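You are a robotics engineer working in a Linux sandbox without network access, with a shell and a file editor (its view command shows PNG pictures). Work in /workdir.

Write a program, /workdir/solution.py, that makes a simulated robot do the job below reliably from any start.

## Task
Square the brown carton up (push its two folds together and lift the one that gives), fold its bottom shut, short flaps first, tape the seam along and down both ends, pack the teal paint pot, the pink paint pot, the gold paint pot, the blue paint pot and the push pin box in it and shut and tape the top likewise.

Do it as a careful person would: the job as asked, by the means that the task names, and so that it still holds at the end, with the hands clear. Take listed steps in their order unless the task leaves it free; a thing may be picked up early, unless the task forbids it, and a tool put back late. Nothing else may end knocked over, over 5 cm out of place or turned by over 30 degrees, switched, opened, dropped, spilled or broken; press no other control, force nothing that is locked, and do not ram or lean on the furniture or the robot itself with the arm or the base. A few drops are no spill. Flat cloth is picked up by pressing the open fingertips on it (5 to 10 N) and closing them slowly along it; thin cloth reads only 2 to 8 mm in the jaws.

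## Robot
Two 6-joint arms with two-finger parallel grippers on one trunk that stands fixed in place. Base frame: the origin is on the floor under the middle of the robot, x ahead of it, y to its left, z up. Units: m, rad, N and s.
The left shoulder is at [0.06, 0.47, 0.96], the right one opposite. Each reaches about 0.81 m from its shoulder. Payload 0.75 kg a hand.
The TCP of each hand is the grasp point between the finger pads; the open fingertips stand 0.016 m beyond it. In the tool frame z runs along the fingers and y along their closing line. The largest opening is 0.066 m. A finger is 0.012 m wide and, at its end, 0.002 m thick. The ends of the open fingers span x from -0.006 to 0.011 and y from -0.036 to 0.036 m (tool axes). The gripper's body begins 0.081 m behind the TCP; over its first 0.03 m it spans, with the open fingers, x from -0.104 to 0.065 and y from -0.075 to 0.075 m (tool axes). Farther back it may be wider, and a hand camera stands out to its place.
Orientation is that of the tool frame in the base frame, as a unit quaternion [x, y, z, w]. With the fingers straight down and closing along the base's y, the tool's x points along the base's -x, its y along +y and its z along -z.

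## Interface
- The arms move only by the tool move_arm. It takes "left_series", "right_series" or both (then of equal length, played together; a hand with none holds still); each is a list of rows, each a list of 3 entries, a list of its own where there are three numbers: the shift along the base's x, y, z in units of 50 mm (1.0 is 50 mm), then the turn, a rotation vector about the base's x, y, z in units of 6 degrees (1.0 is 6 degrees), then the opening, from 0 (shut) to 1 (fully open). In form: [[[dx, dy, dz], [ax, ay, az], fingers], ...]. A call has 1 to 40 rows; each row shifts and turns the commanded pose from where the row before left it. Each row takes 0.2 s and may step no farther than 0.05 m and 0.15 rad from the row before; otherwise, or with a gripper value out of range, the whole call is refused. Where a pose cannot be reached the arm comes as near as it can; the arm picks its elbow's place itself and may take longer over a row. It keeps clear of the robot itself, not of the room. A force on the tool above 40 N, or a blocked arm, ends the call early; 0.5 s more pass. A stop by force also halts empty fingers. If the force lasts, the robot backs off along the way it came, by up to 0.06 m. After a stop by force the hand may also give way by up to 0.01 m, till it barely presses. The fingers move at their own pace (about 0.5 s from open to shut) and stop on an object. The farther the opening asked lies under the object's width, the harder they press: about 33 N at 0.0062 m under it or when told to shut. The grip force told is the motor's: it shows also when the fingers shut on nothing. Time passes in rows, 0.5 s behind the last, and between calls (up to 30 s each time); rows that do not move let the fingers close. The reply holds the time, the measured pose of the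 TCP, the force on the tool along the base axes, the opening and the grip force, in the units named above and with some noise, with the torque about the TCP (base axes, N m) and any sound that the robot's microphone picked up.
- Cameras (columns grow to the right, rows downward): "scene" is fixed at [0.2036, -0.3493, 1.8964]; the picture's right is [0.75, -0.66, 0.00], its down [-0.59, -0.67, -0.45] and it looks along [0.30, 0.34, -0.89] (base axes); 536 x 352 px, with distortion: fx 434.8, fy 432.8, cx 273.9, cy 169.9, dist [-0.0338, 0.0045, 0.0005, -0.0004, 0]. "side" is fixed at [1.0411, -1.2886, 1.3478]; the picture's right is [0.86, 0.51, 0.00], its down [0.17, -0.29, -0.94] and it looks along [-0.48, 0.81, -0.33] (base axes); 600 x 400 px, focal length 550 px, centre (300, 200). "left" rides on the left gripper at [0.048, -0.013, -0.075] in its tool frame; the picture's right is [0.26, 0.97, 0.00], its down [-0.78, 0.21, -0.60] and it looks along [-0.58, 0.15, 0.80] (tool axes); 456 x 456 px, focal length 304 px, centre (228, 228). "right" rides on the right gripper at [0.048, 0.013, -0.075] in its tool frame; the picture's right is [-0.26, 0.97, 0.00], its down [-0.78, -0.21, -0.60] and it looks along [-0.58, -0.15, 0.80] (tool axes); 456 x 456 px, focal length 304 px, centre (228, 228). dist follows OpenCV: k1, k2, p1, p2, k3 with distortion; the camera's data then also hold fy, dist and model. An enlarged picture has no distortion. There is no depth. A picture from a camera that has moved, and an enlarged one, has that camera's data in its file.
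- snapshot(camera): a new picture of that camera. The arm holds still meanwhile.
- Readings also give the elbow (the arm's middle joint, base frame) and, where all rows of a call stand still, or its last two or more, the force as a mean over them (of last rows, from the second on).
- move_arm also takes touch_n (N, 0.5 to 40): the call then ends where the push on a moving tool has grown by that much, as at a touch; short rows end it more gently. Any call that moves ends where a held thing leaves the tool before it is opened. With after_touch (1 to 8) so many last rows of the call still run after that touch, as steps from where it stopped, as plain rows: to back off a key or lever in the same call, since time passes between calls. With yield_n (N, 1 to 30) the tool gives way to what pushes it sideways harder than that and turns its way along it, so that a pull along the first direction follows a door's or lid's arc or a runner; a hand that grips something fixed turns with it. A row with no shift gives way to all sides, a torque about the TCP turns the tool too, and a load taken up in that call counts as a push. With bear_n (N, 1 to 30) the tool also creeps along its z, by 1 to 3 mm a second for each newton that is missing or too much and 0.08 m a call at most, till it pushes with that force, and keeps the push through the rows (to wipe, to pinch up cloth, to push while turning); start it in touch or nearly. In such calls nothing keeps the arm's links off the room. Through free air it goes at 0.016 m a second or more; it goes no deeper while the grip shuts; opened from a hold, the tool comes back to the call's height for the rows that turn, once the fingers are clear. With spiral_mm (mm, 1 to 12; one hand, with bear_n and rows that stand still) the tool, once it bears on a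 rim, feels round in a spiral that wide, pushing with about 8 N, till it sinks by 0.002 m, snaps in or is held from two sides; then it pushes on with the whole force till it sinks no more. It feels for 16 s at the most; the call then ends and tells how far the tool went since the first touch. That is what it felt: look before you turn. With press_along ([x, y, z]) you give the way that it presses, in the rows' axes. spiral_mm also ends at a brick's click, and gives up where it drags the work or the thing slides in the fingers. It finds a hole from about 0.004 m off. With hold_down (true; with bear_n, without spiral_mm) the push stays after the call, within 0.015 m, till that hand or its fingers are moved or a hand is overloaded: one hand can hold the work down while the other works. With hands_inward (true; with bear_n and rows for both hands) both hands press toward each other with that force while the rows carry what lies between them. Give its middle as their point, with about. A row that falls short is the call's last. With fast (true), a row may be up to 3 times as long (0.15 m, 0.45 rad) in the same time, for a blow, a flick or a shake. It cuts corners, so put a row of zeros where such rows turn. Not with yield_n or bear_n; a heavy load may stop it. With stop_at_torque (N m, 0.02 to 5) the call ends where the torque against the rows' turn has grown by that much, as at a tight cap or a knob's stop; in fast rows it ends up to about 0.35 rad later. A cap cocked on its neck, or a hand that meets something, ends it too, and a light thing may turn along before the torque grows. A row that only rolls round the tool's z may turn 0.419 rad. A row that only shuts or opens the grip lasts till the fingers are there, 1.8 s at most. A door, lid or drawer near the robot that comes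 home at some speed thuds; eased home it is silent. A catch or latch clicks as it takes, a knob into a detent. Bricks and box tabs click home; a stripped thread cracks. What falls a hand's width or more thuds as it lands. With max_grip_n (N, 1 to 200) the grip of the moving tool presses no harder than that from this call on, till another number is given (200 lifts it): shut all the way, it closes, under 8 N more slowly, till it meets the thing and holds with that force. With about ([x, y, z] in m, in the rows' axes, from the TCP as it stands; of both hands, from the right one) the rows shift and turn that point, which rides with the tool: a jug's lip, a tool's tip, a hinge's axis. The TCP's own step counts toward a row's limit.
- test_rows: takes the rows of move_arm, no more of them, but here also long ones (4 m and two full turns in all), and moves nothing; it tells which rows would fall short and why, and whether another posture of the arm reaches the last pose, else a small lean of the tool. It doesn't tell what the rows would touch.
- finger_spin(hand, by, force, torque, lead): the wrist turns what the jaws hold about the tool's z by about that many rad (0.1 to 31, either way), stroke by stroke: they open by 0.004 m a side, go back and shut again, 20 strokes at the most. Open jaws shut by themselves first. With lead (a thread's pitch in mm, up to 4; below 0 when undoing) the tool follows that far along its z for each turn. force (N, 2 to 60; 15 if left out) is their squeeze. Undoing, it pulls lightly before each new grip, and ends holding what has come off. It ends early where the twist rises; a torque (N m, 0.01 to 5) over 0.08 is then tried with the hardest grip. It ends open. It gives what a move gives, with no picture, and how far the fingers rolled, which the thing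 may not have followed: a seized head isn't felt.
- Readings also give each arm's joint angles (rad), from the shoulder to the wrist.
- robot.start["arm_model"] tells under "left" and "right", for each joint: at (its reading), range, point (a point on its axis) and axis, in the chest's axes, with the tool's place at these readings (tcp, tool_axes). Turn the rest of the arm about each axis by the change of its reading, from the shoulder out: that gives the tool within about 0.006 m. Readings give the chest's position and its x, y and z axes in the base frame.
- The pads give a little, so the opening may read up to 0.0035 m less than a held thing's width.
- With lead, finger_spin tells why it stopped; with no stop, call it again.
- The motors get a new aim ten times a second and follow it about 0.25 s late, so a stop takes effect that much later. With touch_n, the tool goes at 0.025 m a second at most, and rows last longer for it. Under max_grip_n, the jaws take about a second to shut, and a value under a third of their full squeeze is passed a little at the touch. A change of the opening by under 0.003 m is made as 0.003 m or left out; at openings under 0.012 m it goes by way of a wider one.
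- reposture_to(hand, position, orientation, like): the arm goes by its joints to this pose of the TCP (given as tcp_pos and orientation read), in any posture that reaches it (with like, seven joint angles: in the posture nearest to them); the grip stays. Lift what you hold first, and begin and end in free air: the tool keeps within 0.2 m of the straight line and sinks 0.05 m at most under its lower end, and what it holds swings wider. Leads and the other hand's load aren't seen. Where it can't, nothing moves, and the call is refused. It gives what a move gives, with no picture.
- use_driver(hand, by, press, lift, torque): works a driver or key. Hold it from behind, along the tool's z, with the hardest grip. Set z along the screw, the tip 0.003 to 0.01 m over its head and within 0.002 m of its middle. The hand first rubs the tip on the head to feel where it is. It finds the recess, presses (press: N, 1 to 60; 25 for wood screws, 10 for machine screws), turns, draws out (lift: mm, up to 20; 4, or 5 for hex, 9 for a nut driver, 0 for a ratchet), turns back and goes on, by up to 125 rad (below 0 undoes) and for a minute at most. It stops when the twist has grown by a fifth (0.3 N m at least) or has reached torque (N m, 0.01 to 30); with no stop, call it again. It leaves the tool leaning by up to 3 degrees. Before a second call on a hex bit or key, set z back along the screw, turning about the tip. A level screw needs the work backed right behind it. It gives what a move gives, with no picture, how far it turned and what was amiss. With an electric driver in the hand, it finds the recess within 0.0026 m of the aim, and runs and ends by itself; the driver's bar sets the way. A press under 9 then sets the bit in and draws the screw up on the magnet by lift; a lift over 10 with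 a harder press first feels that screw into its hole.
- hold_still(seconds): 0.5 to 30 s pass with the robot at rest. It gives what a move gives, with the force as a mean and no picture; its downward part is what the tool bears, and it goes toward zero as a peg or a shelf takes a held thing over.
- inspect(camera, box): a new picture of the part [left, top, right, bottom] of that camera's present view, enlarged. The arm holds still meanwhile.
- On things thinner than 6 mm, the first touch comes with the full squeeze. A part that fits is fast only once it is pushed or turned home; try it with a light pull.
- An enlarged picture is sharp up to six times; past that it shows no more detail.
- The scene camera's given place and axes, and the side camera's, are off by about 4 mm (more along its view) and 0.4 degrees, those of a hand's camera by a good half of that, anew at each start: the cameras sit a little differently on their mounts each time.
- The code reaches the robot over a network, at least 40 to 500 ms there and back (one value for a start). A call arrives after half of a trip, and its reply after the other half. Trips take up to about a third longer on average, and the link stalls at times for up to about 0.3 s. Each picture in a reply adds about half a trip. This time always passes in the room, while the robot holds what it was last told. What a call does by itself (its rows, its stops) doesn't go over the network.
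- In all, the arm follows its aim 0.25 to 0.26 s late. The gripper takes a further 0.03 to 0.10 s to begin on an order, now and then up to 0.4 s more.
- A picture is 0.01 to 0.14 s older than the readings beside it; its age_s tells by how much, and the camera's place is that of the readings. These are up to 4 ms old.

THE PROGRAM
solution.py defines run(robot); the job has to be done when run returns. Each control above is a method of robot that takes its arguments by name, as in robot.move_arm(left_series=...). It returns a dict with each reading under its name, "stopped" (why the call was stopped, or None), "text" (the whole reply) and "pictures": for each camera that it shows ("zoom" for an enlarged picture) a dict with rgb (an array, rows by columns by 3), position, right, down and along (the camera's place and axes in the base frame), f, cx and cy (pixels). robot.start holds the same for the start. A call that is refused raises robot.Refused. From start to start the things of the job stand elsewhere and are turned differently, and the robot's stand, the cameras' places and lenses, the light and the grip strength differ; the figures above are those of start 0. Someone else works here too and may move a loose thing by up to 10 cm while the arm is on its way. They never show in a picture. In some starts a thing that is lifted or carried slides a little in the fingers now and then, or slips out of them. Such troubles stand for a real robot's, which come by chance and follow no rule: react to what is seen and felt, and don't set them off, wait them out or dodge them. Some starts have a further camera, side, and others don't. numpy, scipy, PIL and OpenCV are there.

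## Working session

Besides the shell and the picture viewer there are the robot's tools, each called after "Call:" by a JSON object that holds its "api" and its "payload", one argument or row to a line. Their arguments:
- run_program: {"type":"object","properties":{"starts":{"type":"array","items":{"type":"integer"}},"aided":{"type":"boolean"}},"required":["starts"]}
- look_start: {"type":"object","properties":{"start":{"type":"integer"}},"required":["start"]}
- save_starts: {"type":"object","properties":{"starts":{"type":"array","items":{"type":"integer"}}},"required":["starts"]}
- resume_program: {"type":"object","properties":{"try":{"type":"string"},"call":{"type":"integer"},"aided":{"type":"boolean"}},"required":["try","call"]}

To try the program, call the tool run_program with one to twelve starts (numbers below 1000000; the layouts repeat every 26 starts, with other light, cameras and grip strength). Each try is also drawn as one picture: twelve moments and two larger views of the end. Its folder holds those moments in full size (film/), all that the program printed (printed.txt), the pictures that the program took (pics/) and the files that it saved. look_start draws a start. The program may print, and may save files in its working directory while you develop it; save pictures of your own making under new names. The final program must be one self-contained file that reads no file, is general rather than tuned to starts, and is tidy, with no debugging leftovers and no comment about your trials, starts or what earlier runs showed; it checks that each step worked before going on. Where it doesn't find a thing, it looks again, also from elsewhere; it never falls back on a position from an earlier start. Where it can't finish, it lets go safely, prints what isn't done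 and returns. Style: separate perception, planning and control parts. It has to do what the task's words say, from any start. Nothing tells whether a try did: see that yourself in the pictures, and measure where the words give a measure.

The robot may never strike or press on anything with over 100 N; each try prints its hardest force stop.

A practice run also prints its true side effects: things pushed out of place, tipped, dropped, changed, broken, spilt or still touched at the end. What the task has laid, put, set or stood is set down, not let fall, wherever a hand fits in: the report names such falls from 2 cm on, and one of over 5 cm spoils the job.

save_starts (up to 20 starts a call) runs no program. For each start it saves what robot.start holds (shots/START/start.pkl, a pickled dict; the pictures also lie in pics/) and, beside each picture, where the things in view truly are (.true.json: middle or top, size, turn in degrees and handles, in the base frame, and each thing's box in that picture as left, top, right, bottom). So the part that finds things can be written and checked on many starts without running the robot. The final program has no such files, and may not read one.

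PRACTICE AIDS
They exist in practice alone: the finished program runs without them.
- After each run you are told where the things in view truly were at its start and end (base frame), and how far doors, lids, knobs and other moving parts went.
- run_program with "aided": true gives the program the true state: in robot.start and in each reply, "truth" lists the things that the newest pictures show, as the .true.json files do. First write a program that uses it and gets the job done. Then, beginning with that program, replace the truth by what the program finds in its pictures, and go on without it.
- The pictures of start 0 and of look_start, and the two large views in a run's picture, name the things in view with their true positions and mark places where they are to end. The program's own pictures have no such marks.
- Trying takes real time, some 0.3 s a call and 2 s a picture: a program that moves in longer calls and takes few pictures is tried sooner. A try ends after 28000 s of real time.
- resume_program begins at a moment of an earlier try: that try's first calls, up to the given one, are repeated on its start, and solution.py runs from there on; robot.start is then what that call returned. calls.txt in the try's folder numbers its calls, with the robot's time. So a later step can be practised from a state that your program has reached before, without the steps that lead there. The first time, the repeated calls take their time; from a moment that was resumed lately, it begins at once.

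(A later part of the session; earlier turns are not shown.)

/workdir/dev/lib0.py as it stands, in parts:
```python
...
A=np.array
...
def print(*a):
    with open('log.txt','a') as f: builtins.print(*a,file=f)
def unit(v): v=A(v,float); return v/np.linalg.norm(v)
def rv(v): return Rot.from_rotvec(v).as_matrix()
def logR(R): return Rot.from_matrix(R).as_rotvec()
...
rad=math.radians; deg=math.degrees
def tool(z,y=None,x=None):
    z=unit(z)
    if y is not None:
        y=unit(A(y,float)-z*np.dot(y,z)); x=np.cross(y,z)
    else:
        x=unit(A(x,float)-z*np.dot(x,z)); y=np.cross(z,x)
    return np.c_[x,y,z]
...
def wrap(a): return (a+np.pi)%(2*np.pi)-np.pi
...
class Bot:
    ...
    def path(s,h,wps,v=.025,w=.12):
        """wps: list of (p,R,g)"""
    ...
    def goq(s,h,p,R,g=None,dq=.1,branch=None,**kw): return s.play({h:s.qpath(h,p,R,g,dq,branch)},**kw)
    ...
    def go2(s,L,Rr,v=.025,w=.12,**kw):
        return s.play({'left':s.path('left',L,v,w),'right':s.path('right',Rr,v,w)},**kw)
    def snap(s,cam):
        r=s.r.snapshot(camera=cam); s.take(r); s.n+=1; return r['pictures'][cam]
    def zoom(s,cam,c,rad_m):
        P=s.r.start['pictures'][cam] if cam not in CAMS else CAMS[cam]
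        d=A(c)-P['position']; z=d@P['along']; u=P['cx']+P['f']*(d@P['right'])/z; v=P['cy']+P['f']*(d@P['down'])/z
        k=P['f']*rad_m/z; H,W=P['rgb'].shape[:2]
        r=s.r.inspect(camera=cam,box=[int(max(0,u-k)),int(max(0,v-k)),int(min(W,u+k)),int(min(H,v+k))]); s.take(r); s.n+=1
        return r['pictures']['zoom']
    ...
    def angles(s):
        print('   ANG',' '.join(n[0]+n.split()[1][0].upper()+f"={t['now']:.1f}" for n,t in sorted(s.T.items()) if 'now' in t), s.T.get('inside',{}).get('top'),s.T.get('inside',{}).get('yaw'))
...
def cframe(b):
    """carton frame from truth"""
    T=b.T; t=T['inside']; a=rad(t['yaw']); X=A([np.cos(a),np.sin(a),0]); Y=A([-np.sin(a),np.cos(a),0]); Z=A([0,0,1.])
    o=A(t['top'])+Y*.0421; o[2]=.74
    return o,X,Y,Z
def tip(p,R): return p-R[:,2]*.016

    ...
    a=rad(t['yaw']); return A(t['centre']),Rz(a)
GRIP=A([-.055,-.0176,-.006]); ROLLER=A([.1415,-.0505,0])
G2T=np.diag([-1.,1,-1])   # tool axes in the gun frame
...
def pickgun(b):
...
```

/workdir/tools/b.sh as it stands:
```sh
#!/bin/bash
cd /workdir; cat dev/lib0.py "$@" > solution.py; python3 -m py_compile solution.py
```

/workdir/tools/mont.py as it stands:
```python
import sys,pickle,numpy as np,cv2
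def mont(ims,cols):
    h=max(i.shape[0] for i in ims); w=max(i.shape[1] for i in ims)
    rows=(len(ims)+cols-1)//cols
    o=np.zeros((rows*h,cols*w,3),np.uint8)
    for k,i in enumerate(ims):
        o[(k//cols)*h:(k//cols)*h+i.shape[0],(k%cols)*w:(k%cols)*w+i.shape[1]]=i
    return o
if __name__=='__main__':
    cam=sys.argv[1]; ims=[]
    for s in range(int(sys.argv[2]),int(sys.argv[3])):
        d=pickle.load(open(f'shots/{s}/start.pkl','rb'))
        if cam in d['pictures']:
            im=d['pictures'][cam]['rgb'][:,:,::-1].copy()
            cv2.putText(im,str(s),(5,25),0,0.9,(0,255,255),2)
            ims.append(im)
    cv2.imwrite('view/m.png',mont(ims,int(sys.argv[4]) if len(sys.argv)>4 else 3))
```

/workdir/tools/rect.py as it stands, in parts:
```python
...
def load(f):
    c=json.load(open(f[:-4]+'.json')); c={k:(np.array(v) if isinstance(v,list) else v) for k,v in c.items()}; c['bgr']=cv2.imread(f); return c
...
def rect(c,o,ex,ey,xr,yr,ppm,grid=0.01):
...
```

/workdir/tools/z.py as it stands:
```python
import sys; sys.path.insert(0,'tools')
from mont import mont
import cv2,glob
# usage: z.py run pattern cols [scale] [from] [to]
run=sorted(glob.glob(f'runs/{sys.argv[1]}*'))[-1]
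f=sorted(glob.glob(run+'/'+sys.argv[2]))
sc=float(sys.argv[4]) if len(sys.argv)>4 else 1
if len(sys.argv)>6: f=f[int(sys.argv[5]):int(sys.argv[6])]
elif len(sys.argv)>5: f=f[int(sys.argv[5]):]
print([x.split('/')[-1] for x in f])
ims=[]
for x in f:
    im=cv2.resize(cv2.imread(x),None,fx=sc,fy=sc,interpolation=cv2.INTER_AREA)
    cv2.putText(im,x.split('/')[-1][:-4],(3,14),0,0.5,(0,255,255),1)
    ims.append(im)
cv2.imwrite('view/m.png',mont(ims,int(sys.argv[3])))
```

View /workdir/view/m.png

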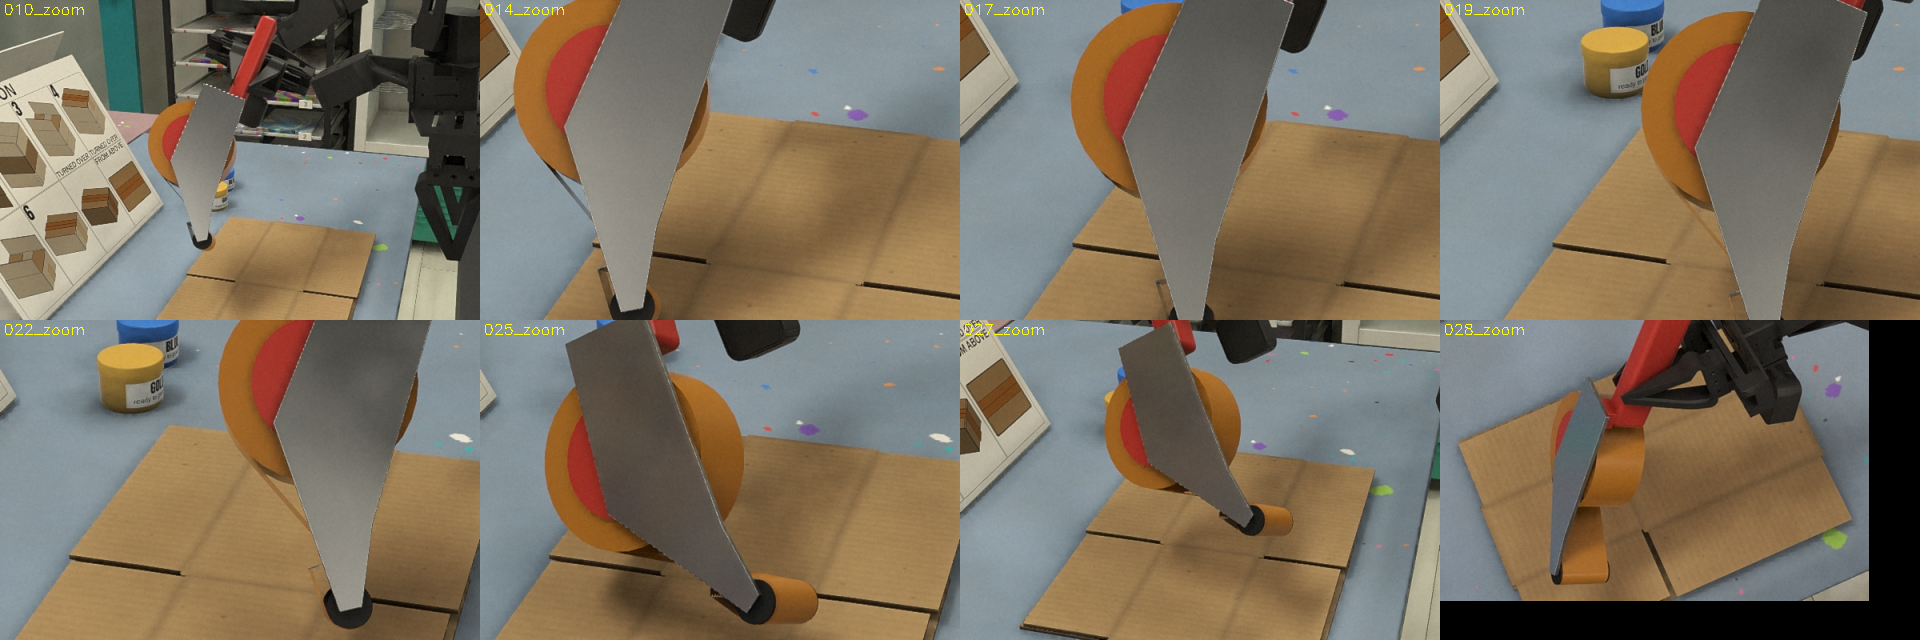

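```bash
cd /workdir; cat >> dev/lib0.py <<'E'
from scipy.optimize import least_squares
def guntrue(b,G0=None):
    t=b.T['red tape gun']; c=A(t['centre']); hd=A(t['handles'][0])-c
    if G0 is None: G0=b.R['right']@G2T
    def res(v):
        G=rv(v)@G0
        return np.r_[(G@[-.0931,-.0176,0]-hd)/.0006,(deg(math.acos(np.clip(G[2,2],-1,1)))-t['tilt'])/.4,wrap(math.atan2(G[1,0],G[0,0])-rad(t['yaw']))*math.hypot(G[0,0],G[1,0])/.006,v*.5]
    G=rv(least_squares(res,np.zeros(3)).x)@G0
    return c,G
def inhand(b,say=True):
    c,G=guntrue(b); p,R=b.p['right'],b.R['right']
    b.hold=(G.T@(p-c),G.T@R)
    if say: print('   inhand',(b.hold[0]*1e3).round(1),np.degrees(logR(b.hold[1]@G2T)).round(1),'roller',((c+G@ROLLER)*1e3).round(1),'axis',G[:,2].round(3),'gx',G[:,0].round(2))
    return c+G@ROLLER,G
def gunG(m,phi):
    m=unit(m); dn=A([0,0,-1.]); gx=dn*np.cos(rad(phi))+m*np.sin(rad(phi)); gy=-m*np.cos(rad(phi))+dn*np.sin(rad(phi))
    return np.c_[gx,gy,np.cross(gx,gy)]
def gp(b,roller,m,phi):
    G=gunG(m,phi)
    return A(roller)+G@(b.hold[0]-ROLLER),G@b.hold[1]
E
sed -i 's/GRIP=A(\[-.055,-.0176,-.006\])/GRIP=A([-.042,-.0176,-.014])/' dev/lib0.py
cat > dev/e4.py <<'E'
def run(robot):
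    b=Bot(robot); h='right'
    b.go('left',([.2,.25,1.0],))
    pickgun(b); inhand(b); b.snap('right')
    m=A([-1,0,0.]); y=-.06
    def look(c,r=.2): b.zoom('side',c,r); inhand(b); b.angles()
    b.goq(h,*gp(b,[.52,y,.86],m,-20))
    look([.48,y,.92],.22)
    b.go(h,gp(b,[.52,y,.79],m,-20)); inhand(b)
    H=b.hold
    def go(x,z,*phis):
        b.hold=H; b.go(h,*[gp(b,[x,y,z],m,a) for a in phis],v=.005)
    go(.52,.755,-20); look([.48,y,.78],.08)
    go(.47,.755,-20); look([.48,y,.78],.08)
    go(.42,.755,-20); look([.45,y,.78],.08)
    go(.39,.80,-20); look([.45,y,.78],.1)
    go(.39,.80,*range(-20,31,5)); look([.45,y,.8],.1)
    go(.36,.85,30); look([.45,y,.8],.15)
    b.zoom('scene',[.45,y,.76],.15)
    print([t['name'] for t in b.last['truth'] if 'brown' not in t['name']])
E
tools/b.sh dev/e4.py
```

```text
(no output)
```

Call:
{"api": "run_program", "payload": {
  "starts": [20],
  "aided": true
}}

```text
start 20: the program ran to its end; ended at 48 s after 24 calls; force stops 0; side effects: kit gun is still touched; picture: runs/011_start20/film.png
truly, at the start (base frame, m): brown carton middle [0.43, 0.025, 0.742], turned -90.0 degrees; teal paint pot middle [0.59, 0.215, 0.76], turned -79.0 degrees; brown carton inside top [0.388, 0.025, 0.818], turned -90.0 degrees; pink paint pot middle [0.57, 0.3, 0.76], turned -76.0 degrees; gold paint pot middle [0.605, -0.285, 0.76], turned -99.0 degrees; blue paint pot middle [0.62, -0.37, 0.76], turned -103.0 degrees; push pin box middle [0.45, 0.28, 0.757], turned -87.0 degrees; brown carton back bottom flap middle [0.344, -0.125, 0.751], turned to 0.0 degrees (shut 90.0, open 0.0); brown carton back wall middle [0.43, -0.125, 0.751], turned to 178.0 degrees (shut 90.0, open 0.0); brown carton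 front bottom flap middle [0.344, 0.025, 0.742], turned to 0.0 degrees (shut 90.0, open 0.0); brown carton left bottom flap middle [0.348, 0.055, 0.748], turned to 0.0 degrees (shut 90.0, open 0.0); brown carton back top flap middle [0.516, -0.125, 0.751], turned to 0.0 degrees (shut 90.0, open 0.0); brown carton left wall middle [0.43, 0.055, 0.748], turned to 2.0 degrees (shut 90.0, open 0.0); brown carton front top flap middle [0.516, 0.025, 0.742], turned to 0.0 degrees (shut 90.0, open 0.0); brown carton left top flap middle [0.512, 0.055, 0.748], turned to 0.0 degrees (shut 90.0, open 0.0); red tape gun middle [0.442, -0.421, 0.769], turned 10.0 degrees
truly, at the end (base frame, m): brown carton middle [0.43, 0.025, 0.742], turned -90.0 degrees; teal paint pot middle [0.59, 0.215, 0.76], turned -79.0 degrees; brown carton inside top [0.388, 0.025, 0.818], turned -90.0 degrees; pink paint pot middle [0.57, 0.3, 0.76], turned -76.0 degrees; gold paint pot middle [0.605, -0.285, 0.76], turned -99.0 degrees; blue paint pot middle [0.62, -0.37, 0.76], turned -103.0 degrees; push pin box middle [0.45, 0.28, 0.757], turned -87.0 degrees; red tape gun middle [0.482, -0.067, 0.912], turned -172.0 degrees; brown carton back top flap middle [0.516, -0.125, 0.751], turned to 0.4 degrees (shut 90.0, open 0.0); brown carton back wall middle [0.43, -0.125, 0.751], turned to 178.0 degrees (shut 90.0, open 0.0); brown carton front top flap middle [0.516, 0.025, 0.742], turned to 0.1 degrees (shut 90.0, open 0.0); brown carton left top flap middle [0.512, 0.055, 0.748], turned to 0.0 degrees (shut 90.0, open 0.0); brown carton left wall middle [0.43, 0.055, 0.748], turned to 2.0 degrees (shut 90.0, open 0.0); brown carton back bottom flap middle [0.344, -0.125, 0.751], turned to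 0.0 degrees (shut 90.0, open 0.0); brown carton front bottom flap middle [0.344, 0.025, 0.742], turned to 0.0 degrees (shut 90.0, open 0.0); brown carton left bottom flap middle [0.348, 0.055, 0.748], turned to 0.0 degrees (shut 90.0, open 0.0)
truly, parts that move: brown carton back bottom flap turns from 90 (shut) to 0 (open) degrees: 0 at the start, 0 to 0 on the way, 0 at the end; brown carton back wall turns from 90 (shut) to 0 (open) degrees: 178 at the start, 178 to 178 on the way, 178 at the end; brown carton front bottom flap turns from 90 (shut) to 0 (open) degrees: 0 at the start, 0 to 0 on the way, 0 at the end; brown carton left bottom flap turns from 90 (shut) to 0 (open) degrees: 0 at the start, 0 to 0 on the way, 0 at the end; brown carton back top flap turns from 90 (shut) to 0 (open) degrees: 0 at the start, 0 to 0.5 on the way, 0.4 at the end; brown carton left wall turns from 90 (shut) to 0 (open) degrees: 2 at the start, 2 to 2 on the way, 2 at the end; brown carton front top flap turns from 90 (shut) to 0 (open) degrees: 0 at the start, 0 to 0.1 on the way, 0.1 at the end; brown carton left top flap turns from 90 (shut) to 0 (open) degrees: 0 at the start, 0 to 0 on the way, 0 at the end
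```

```bash
cd /workdir; cut -c1-170 runs/011*/log.txt | sed 's/ANG.*\[/ANG [/' | head -50; python3 tools/z.py 011 'pics/*.png' 4 0.8 4
```

```text
#1 l p 202 250 1005 e 2 0 5 | -0 -0 -0 F 3 -5 2 w 65.9
#2 r p 403 -443 884 e -0 2 9 | 1 -0 -0 F 2 1 3 w 65.9
#3 r p 404 -444 804 e 0 2 9 | 1 -0 -0 F 2 1 3 w 65.9
#4 r p 404 -444 759 e 1 4 8 | 1 -0 0 F 2 1 3 w 65.9
#5 r p 404 -446 758 e 1 2 7 | 1 -0 0 F 3 0 4 w 21.7
#6 r p 398 -446 946 e -5 -1 -9 | 1 3 -0 F 1 -2 -9 w 21.7
   inhand [-43.7 -14.3  -9.4] [ 3.8 -7.6 -1.7] roller [ 586.  -444.5  924.5] axis [0.161 0.072 0.984] gx [ 0.97  0.2  -0.17]
   q [ 0.07  0.01  1.92 -0.    1.22 -0.1 ] -> [0.5  0.49 1.52 1.75 0.98 0.78]
#8 r p 490 -53 1033 e -1 -2 -14 | -3 1 -1 F -9 -5 -3 w 21.7
   inhand [-50.8  -3.7  -2.1] [ 0.8 -6.4 -1.3] roller [505.5 -66.5 836. ] axis [-0.078 -0.996  0.052] gx [ 0.31 -0.07 -0.95]
   ANG [0.388, 0.025, 0.818] -90.0
#10 r p 494 -57 973 e -4 1 -13 | -3 2 -1 F -9 -4 -2 w 21.7
   inhand [-50.2  -1.8  -1.4] [ 2.2 -6.5 -1. ] roller [505.1 -69.2 776.1] axis [ 0.007 -0.999  0.054] gx [ 0.3  -0.05 -0.95]
#11 r p 501 -56 960 e 1 2 8 | -0 0 -1 F -2 -2 7 w 21.7
   inhand [-49.2  -0.4  -1.1] [ 4.  -6.4 -1.1] roller [518.  -60.8 763.8] axis [ 0.007 -1.     0.019] gx [ 0.34 -0.02 -0.94]
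   ANG [0.388, 0.025, 0.819] -90.0
#13 r p 459 -60 960 e 9 -2 8 | -0 -0 -2 F 7 3 4 w 21.7
   inhand [-47.5   0.5  -2.3] [ 2.8 -6.8 -1.3] roller [477.2 -63.3 764.8] axis [-0.022 -1.     0.001] gx [ 0.35 -0.01 -0.94]
   ANG [0.388, 0.025, 0.819] -90.0
#15 r p 407 -59 959 e 7 -1 7 | -0 -0 -2 F 7 2 4 w 21.7
   inhand [-46.6   1.6  -3.2] [ 2.7 -6.9 -1.3] roller [424.2 -63.3 764.8] axis [-0.022 -1.     0.001] gx [ 0.35 -0.01 -0.94]
   ANG [0.388, 0.025, 0.818] -90.0
#17 r p 375 -59 983 e 4 -1 -14 | -2 2 -2 F 7 4 -8 w 21.7
   inhand [-48.1   0.7  -3.5] [ 4.3 -6.6 -1.3] roller [385.4 -73.  787. ] axis [ 0.007 -0.999  0.053] gx [ 0.31 -0.05 -0.95]
   ANG [0.388, 0.025, 0.818] -90.0
#19 r p 521 -56 934 e -4 3 -10 | -3 1 -0 F -10 -4 -2 w 21.7
#20 r p 524 -57 930 e -4 2 -11 | -3 1 -0 F -11 -5 -1 w 21.7
   inhand [-59.  -12.2  -1.9] [-0.7 -4.8 -1.3] roller [387.9 -70.6 778.9] axis [-0.031 -0.994  0.107] gx [-0.51 -0.08 -0.85]
   ANG [0.388, 0.025, 0.818] -90.0
#22 r p 503 -60 968 e 5 -1 -23 | -4 2 -1 F 11 4 -8 w 21.7
   inhand [-59.1 -12.4  -2. ] [ 0.  -4.8 -1.2] roller [364.6 -73.9 818.5] axis [-0.026 -0.994  0.107] gx [-0.53 -0.08 -0.85]
   ANG [0.388, 0.025, 0.818] -90.0
['teal paint pot', 'pink paint pot', 'gold paint pot', 'blue paint pot', 'push pin box', 'red tape gun']
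['009_right.png', '011_zoom.png', '015_zoom.png', '018_zoom.png', '020_zoom.png', '023_zoom.png', '027_zoom.png', '029_zoom.png', '030_zoom.png']
```

View /workdir/view/m.png

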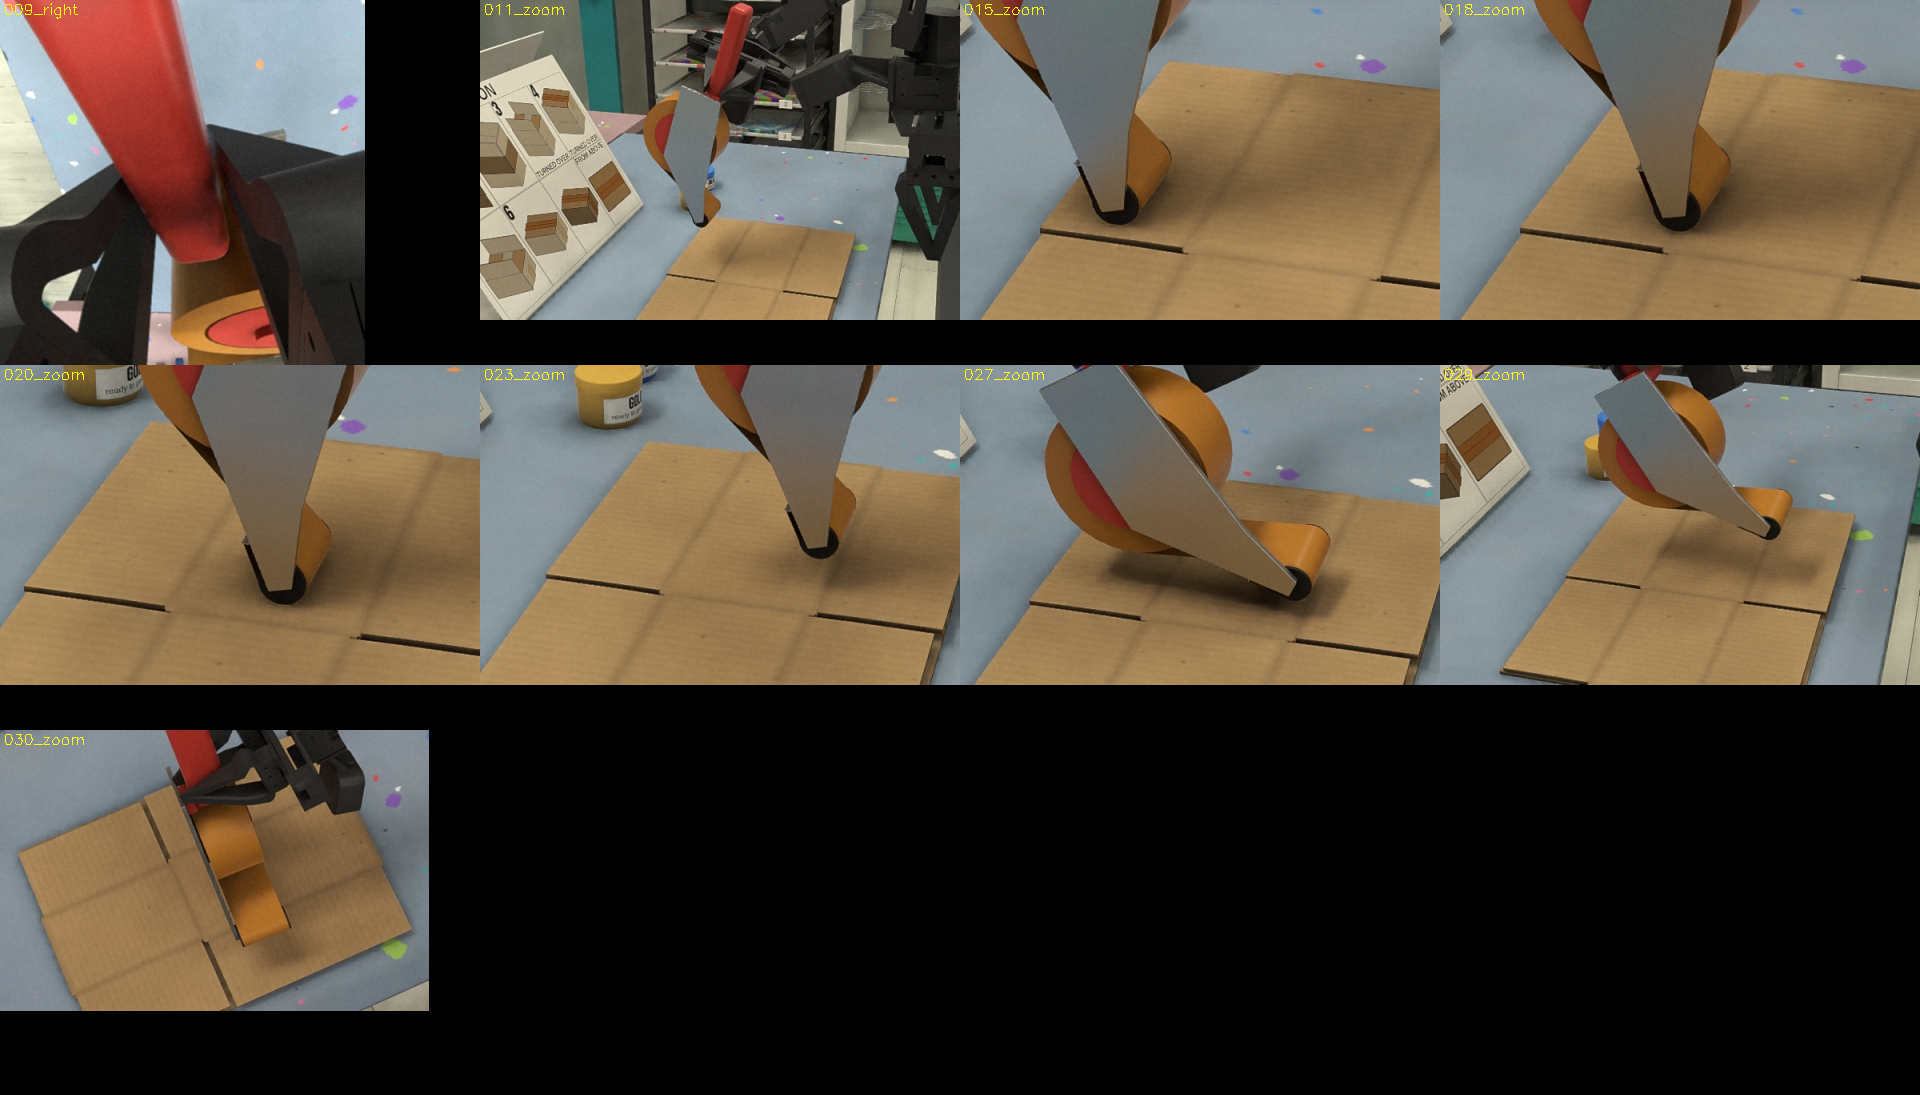

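```bash
cd /workdir; python3 - <<'E'
import sys; sys.path.insert(0,'tools')
from rect import *
from mont import mont
ims=[]
for s in list(range(14))+[16]:
    im=rect(load(f'shots/{s}/pics/000_scene.png'),[0,0,.74],np.array([0,-1,0]),np.array([1,0,0]),(-.6,.65),(.1,.95),400,.1)
    cv2.putText(im,str(s),(30,25),0,0.9,(0,255,255),2); ims.append(im)
im=rect(load(f'shots/6/pics/000_scene.png'),[0,0,.833],np.array([0,-1,0]),np.array([1,0,0]),(-.6,.65),(-.35,.5),400,.1); ims.append(im)
cv2.imwrite('view/m.png',mont(ims,4))
E
```

```text
(no output)
```

View /workdir/view/m.png

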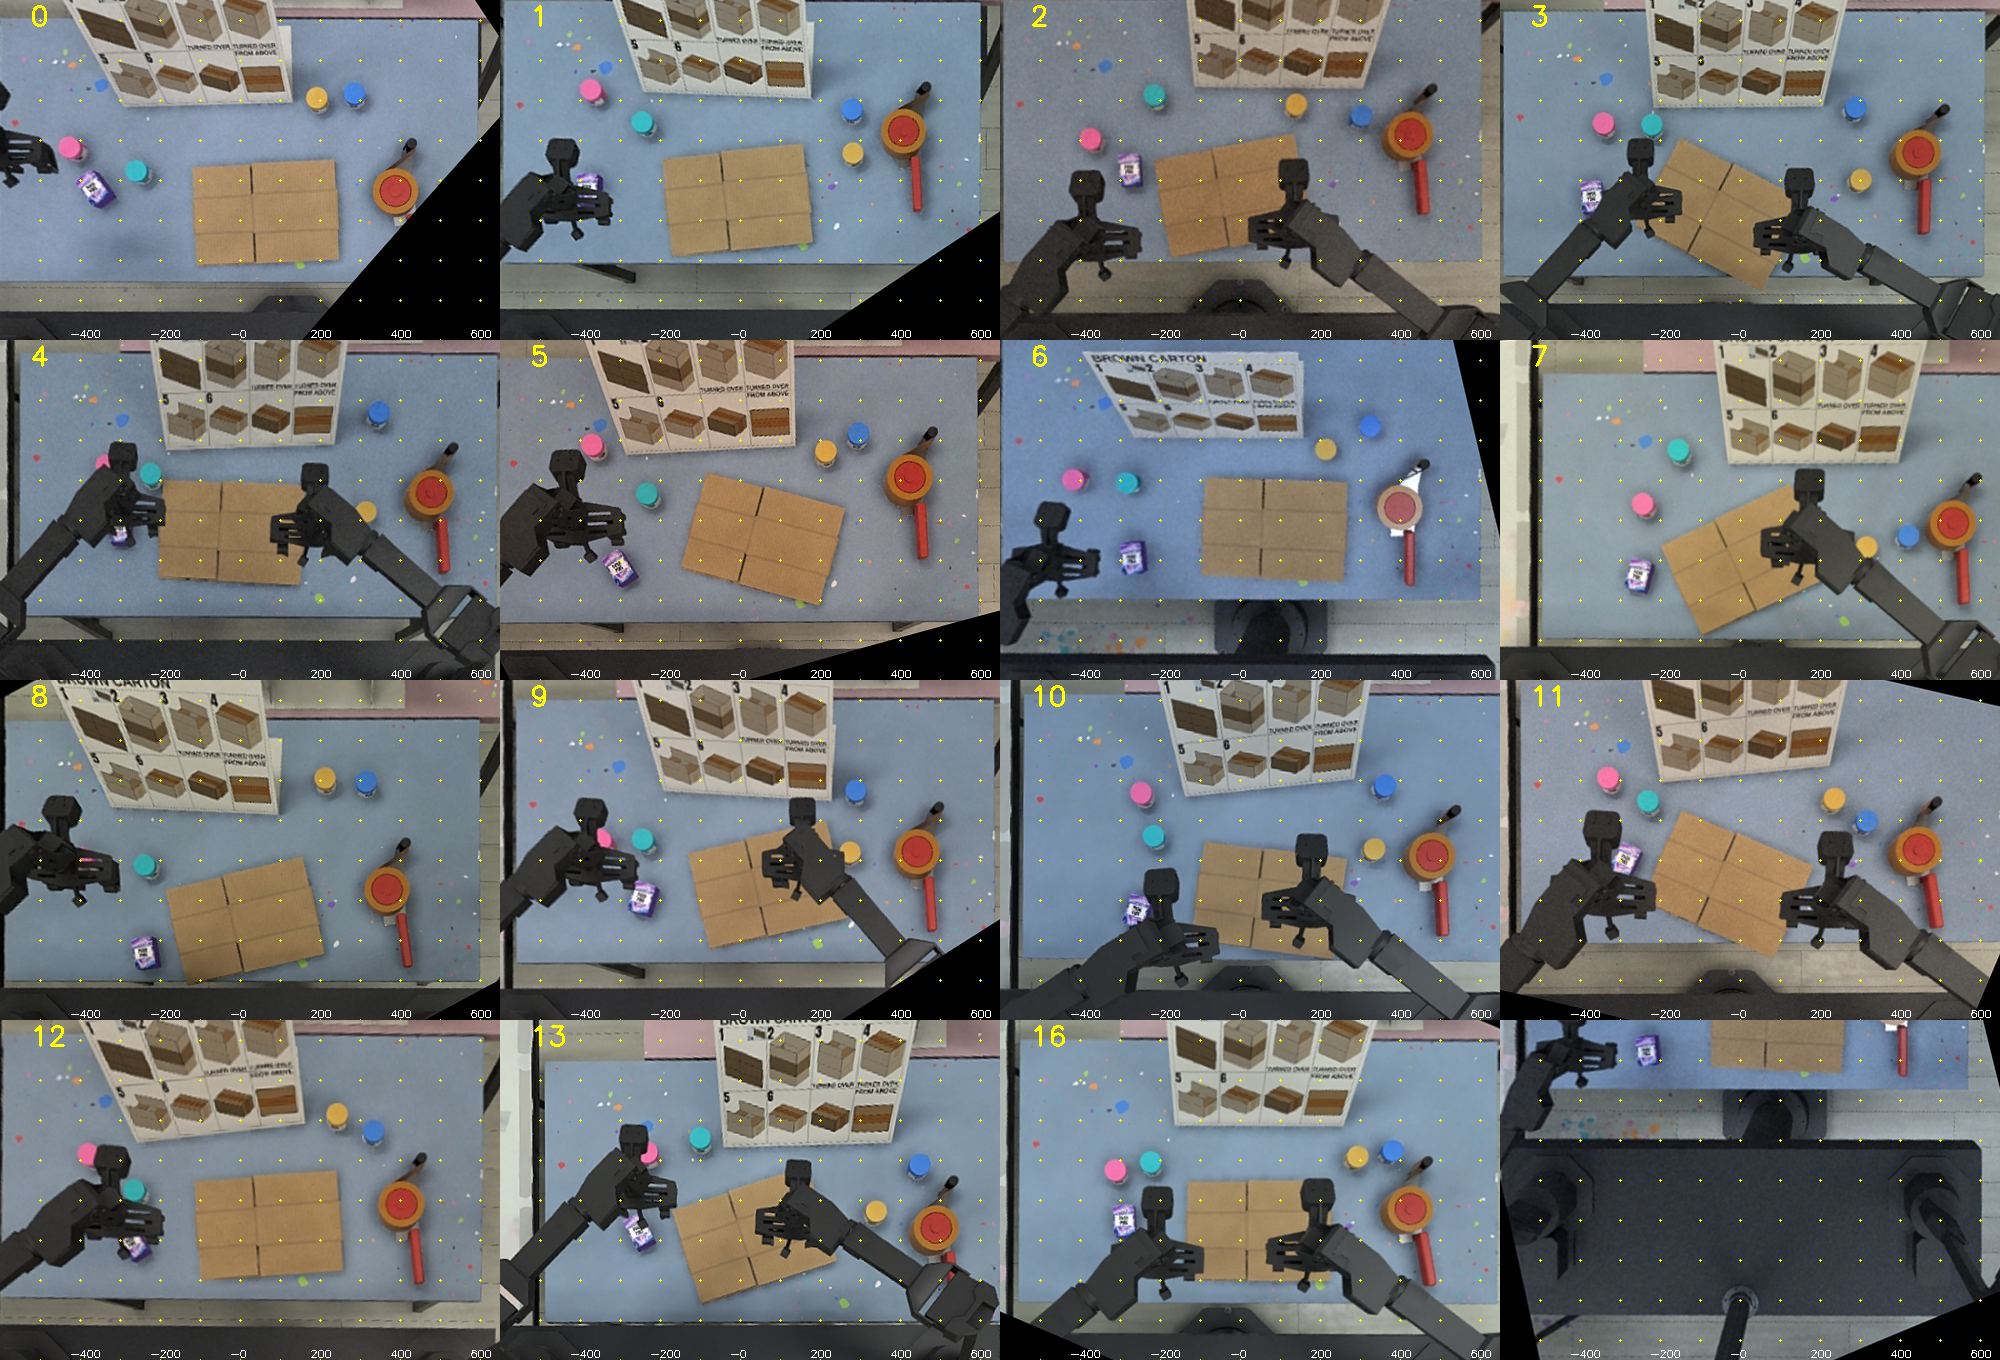

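```bash
cd /workdir; cat > dev/e5.py <<'E'
def run(robot):
    b=Bot(robot)
    o,X,Y,Z=cframe(b)
    def C(x,y,z): return o+x*X+y*Y+z*Z
    def tl(a,D): return -Z*np.cos(rad(a))+D*np.sin(rad(a))
    RL=tool(tl(30,Y),y=-X); RR=tool(tl(-42,X),x=-Y)
    up=RR[:,1]*np.sign(RR[2,1])
    def tr(p): return tip(p,RR)+up*.034
    def look(): b.zoom('scene',C(.07,0,.05),.22); b.angles()
    b.go2([(tip(C(0,-.15,.08),RL),RL,1)],[(tr(C(.275,0,.08)),RR,1)],quiet=True)
    b.go2([(tip(C(0,-.15,.015),RL),RL,1)],[(tr(C(.275,0,.015)),RR,1)],quiet=True)
    b.go('left',(tip(C(0,-.15,-.01),RL),),v=.004,touch_n=6)
    b.go('right',(tr(C(.275,0,-.015)),),v=.004,touch_n=6)
    pl=b.p['left']-Z*.005; pr=b.p['right']-Z*.004
    b.go('left',(pl+Y*.033,),v=.005); b.angles()
    b.r.inspect(camera='left',box=[100,80,356,300])
    o,X,Y,Z=cframe(b)
    b.go('right',(pr-X*.028,),v=.005); look()
    for a in (8,16,25):
        r=.145
        b.go('right',(tr(C(.1+r*np.cos(rad(a)),0,r*np.sin(rad(a)))),),v=.005)
        look()
    b.zoom('side',C(.07,0,.05),.22)
E
tools/b.sh dev/e5.py
```

```text
(no output)
```

Call:
{"api": "run_program", "payload": {
  "starts": [2],
  "aided": true
}}

```text
start 2: the program ran to its end; ended at 24 s after 15 calls; force stops 1, the hardest at 40 N; side effects: none; picture: runs/012_start2/film.png
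truly, at the start (base frame, m): brown carton middle [0.451, 0.098, 0.742], turned -80.0 degrees; teal paint pot middle [0.704, 0.212, 0.76], turned -116.0 degrees; brown carton inside top [0.409, 0.091, 0.818], turned -80.0 degrees; pink paint pot middle [0.598, 0.367, 0.76], turned -60.0 degrees; gold paint pot middle [0.68, -0.13, 0.76], turned -95.0 degrees; blue paint pot middle [0.653, -0.289, 0.76], turned -70.0 degrees; push pin box middle [0.525, 0.275, 0.757], turned -87.0 degrees; brown carton back bottom flap middle [0.392, -0.065, 0.751], turned to 0.0 degrees (shut 90.0, open 0.0); brown carton right bottom flap middle [0.401, -0.094, 0.744], turned to -0.0 degrees (shut 90.0, open 0.0); brown carton back wall middle [0.477, -0.05, 0.751], turned to 178.0 degrees (shut 90.0, open 0.0); brown carton right wall middle [0.482, -0.079, 0.744], turned to 2.0 degrees (shut 90.0, open 0.0); brown carton left bottom flap middle [0.364, 0.113, 0.748], turned to 0.0 degrees (shut 90.0, open 0.0); brown carton front bottom flap middle [0.366, 0.083, 0.742], turned to 0.0 degrees (shut 90.0, open 0.0); brown carton left wall middle [0.445, 0.128, 0.748], turned to 2.0 degrees (shut 90.0, open 0.0); brown carton back top flap middle [0.562, -0.034, 0.751], turned to 0.0 degrees (shut 90.0, open 0.0); brown carton right top flap middle [0.563, -0.065, 0.744], turned to -0.0 degrees (shut 90.0, open 0.0)
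truly, at the end (base frame, m): brown carton middle [0.45, 0.105, 0.742], turned -80.0 degrees; teal paint pot middle [0.704, 0.212, 0.76], turned -116.0 degrees; brown carton inside top [0.409, 0.098, 0.819], turned -80.0 degrees; pink paint pot middle [0.598, 0.367, 0.76], turned -60.0 degrees; gold paint pot middle [0.68, -0.13, 0.76], turned -95.0 degrees; blue paint pot middle [0.653, -0.289, 0.76], turned -70.0 degrees; push pin box middle [0.525, 0.275, 0.757], turned -87.0 degrees; brown carton front bottom flap middle [0.365, 0.09, 0.742], turned to -0.0 degrees (shut 90.0, open 0.0); brown carton left bottom flap middle [0.364, 0.12, 0.748], turned to 0.0 degrees (shut 90.0, open 0.0); brown carton right wall middle [0.482, -0.072, 0.744], turned to 2.0 degrees (shut 90.0, open 0.0); brown carton back wall middle [0.477, -0.042, 0.751], turned to 178.0 degrees (shut 90.0, open 0.0); brown carton right top flap middle [0.564, -0.057, 0.744], turned to -0.0 degrees (shut 90.0, open 0.0); brown carton right bottom flap middle [0.401, -0.087, 0.744], turned to -0.0 degrees (shut 90.0, open 0.0); brown carton back top flap middle [0.562, -0.027, 0.751], turned to 0.1 degrees (shut 90.0, open 0.0); brown carton back bottom flap middle [0.392, -0.058, 0.751], turned to 0.1 degrees (shut 90.0, open 0.0); brown carton left wall middle [0.445, 0.135, 0.748], turned to 2.0 degrees (shut 90.0, open 0.0)
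truly, parts that move: brown carton back bottom flap turns from 90 (shut) to 0 (open) degrees: 0 at the start, 0 to 0.1 on the way, 0.1 at the end; brown carton right bottom flap turns from 90 (shut) to 0 (open) degrees: -0 at the start, -0 to -0 on the way, -0 at the end; brown carton back wall turns from 90 (shut) to 0 (open) degrees: 178 at the start, 178 to 178 on the way, 178 at the end; brown carton right wall turns from 90 (shut) to 0 (open) degrees: 2 at the start, 2 to 2 on the way, 2 at the end; brown carton left bottom flap turns from 90 (shut) to 0 (open) degrees: 0 at the start, 0 to 0 on the way, 0 at the end; brown carton front bottom flap turns from 90 (shut) to 0 (open) degrees: 0 at the start, 0 to 0 on the way, -0 at the end; brown carton left wall turns from 90 (shut) to 0 (open) degrees: 2 at the start, 2 to 2 on the way, 2 at the end; brown carton back top flap turns from 90 (shut) to 0 (open) degrees: 0 at the start, 0 to 0.1 on the way, 0.1 at the end
```

```bash
cd /workdir; grep -v STOPPED runs/012*/log.txt | cut -c1-170 ; python3 tools/z.py 012 'pics/*.png' 3 0.8 4
```

```text
#3 l p 295 75 754 e 0 4 10 | 0 -1 0 F 0 1 1 w 65.9
#4 r p 490 -158 770 e -6 -0 10 | 1 0 -0 F -3 -1 0 w 65.9
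#5 l p 296 73 754 e -30 -7 5 | 1 1 -2 F -23 22 22 w 63.4
   ANG bB=0.0 bT=0.0 bW=178.0 fB=0.0 lB=0.0 lW=2.0 rB=-0.0 rT=-0.0 rW=2.0 [0.409, 0.091, 0.818] -80.0
#6 r p 492 -140 770 e 6 -9 4 | -0 -0 -1 F -8 -6 6 w 65.9
   ANG bB=0.0 bT=0.0 bW=178.0 fB=0.0 lB=0.0 lW=2.0 rB=-0.0 rT=-0.0 rW=2.0 [0.409, 0.091, 0.818] -80.0
#8 r p 489 -136 770 e -1 -8 -25 | -0 -0 -0 F -1 -0 0 w 65.9
   ANG bB=0.0 bT=0.0 bW=178.0 fB=0.0 lB=0.0 lW=2.0 rB=-0.0 rT=-0.0 rW=2.0 [0.409, 0.092, 0.818] -80.0
#10 r p 490 -131 800 e 0 -8 -14 | -0 1 -1 F 1 0 -6 w 65.9
   ANG bB=0.0 bT=0.0 bW=178.0 fB=-0.0 lB=0.0 lW=2.0 rB=-0.0 rT=-0.0 rW=2.0 [0.408, 0.102, 0.826] -80.0
#12 r p 489 -122 822 e 1 -6 -14 | -0 1 -0 F -2 -2 -5 w 65.9
   ANG bB=0.1 bT=0.1 bW=178.0 fB=-0.0 lB=0.0 lW=2.0 rB=-0.0 rT=-0.0 rW=2.0 [0.409, 0.098, 0.819] -80.0
['008_zoom.png', '010_zoom.png', '012_zoom.png', '015_zoom.png', '017_zoom.png', '018_zoom.png']
```

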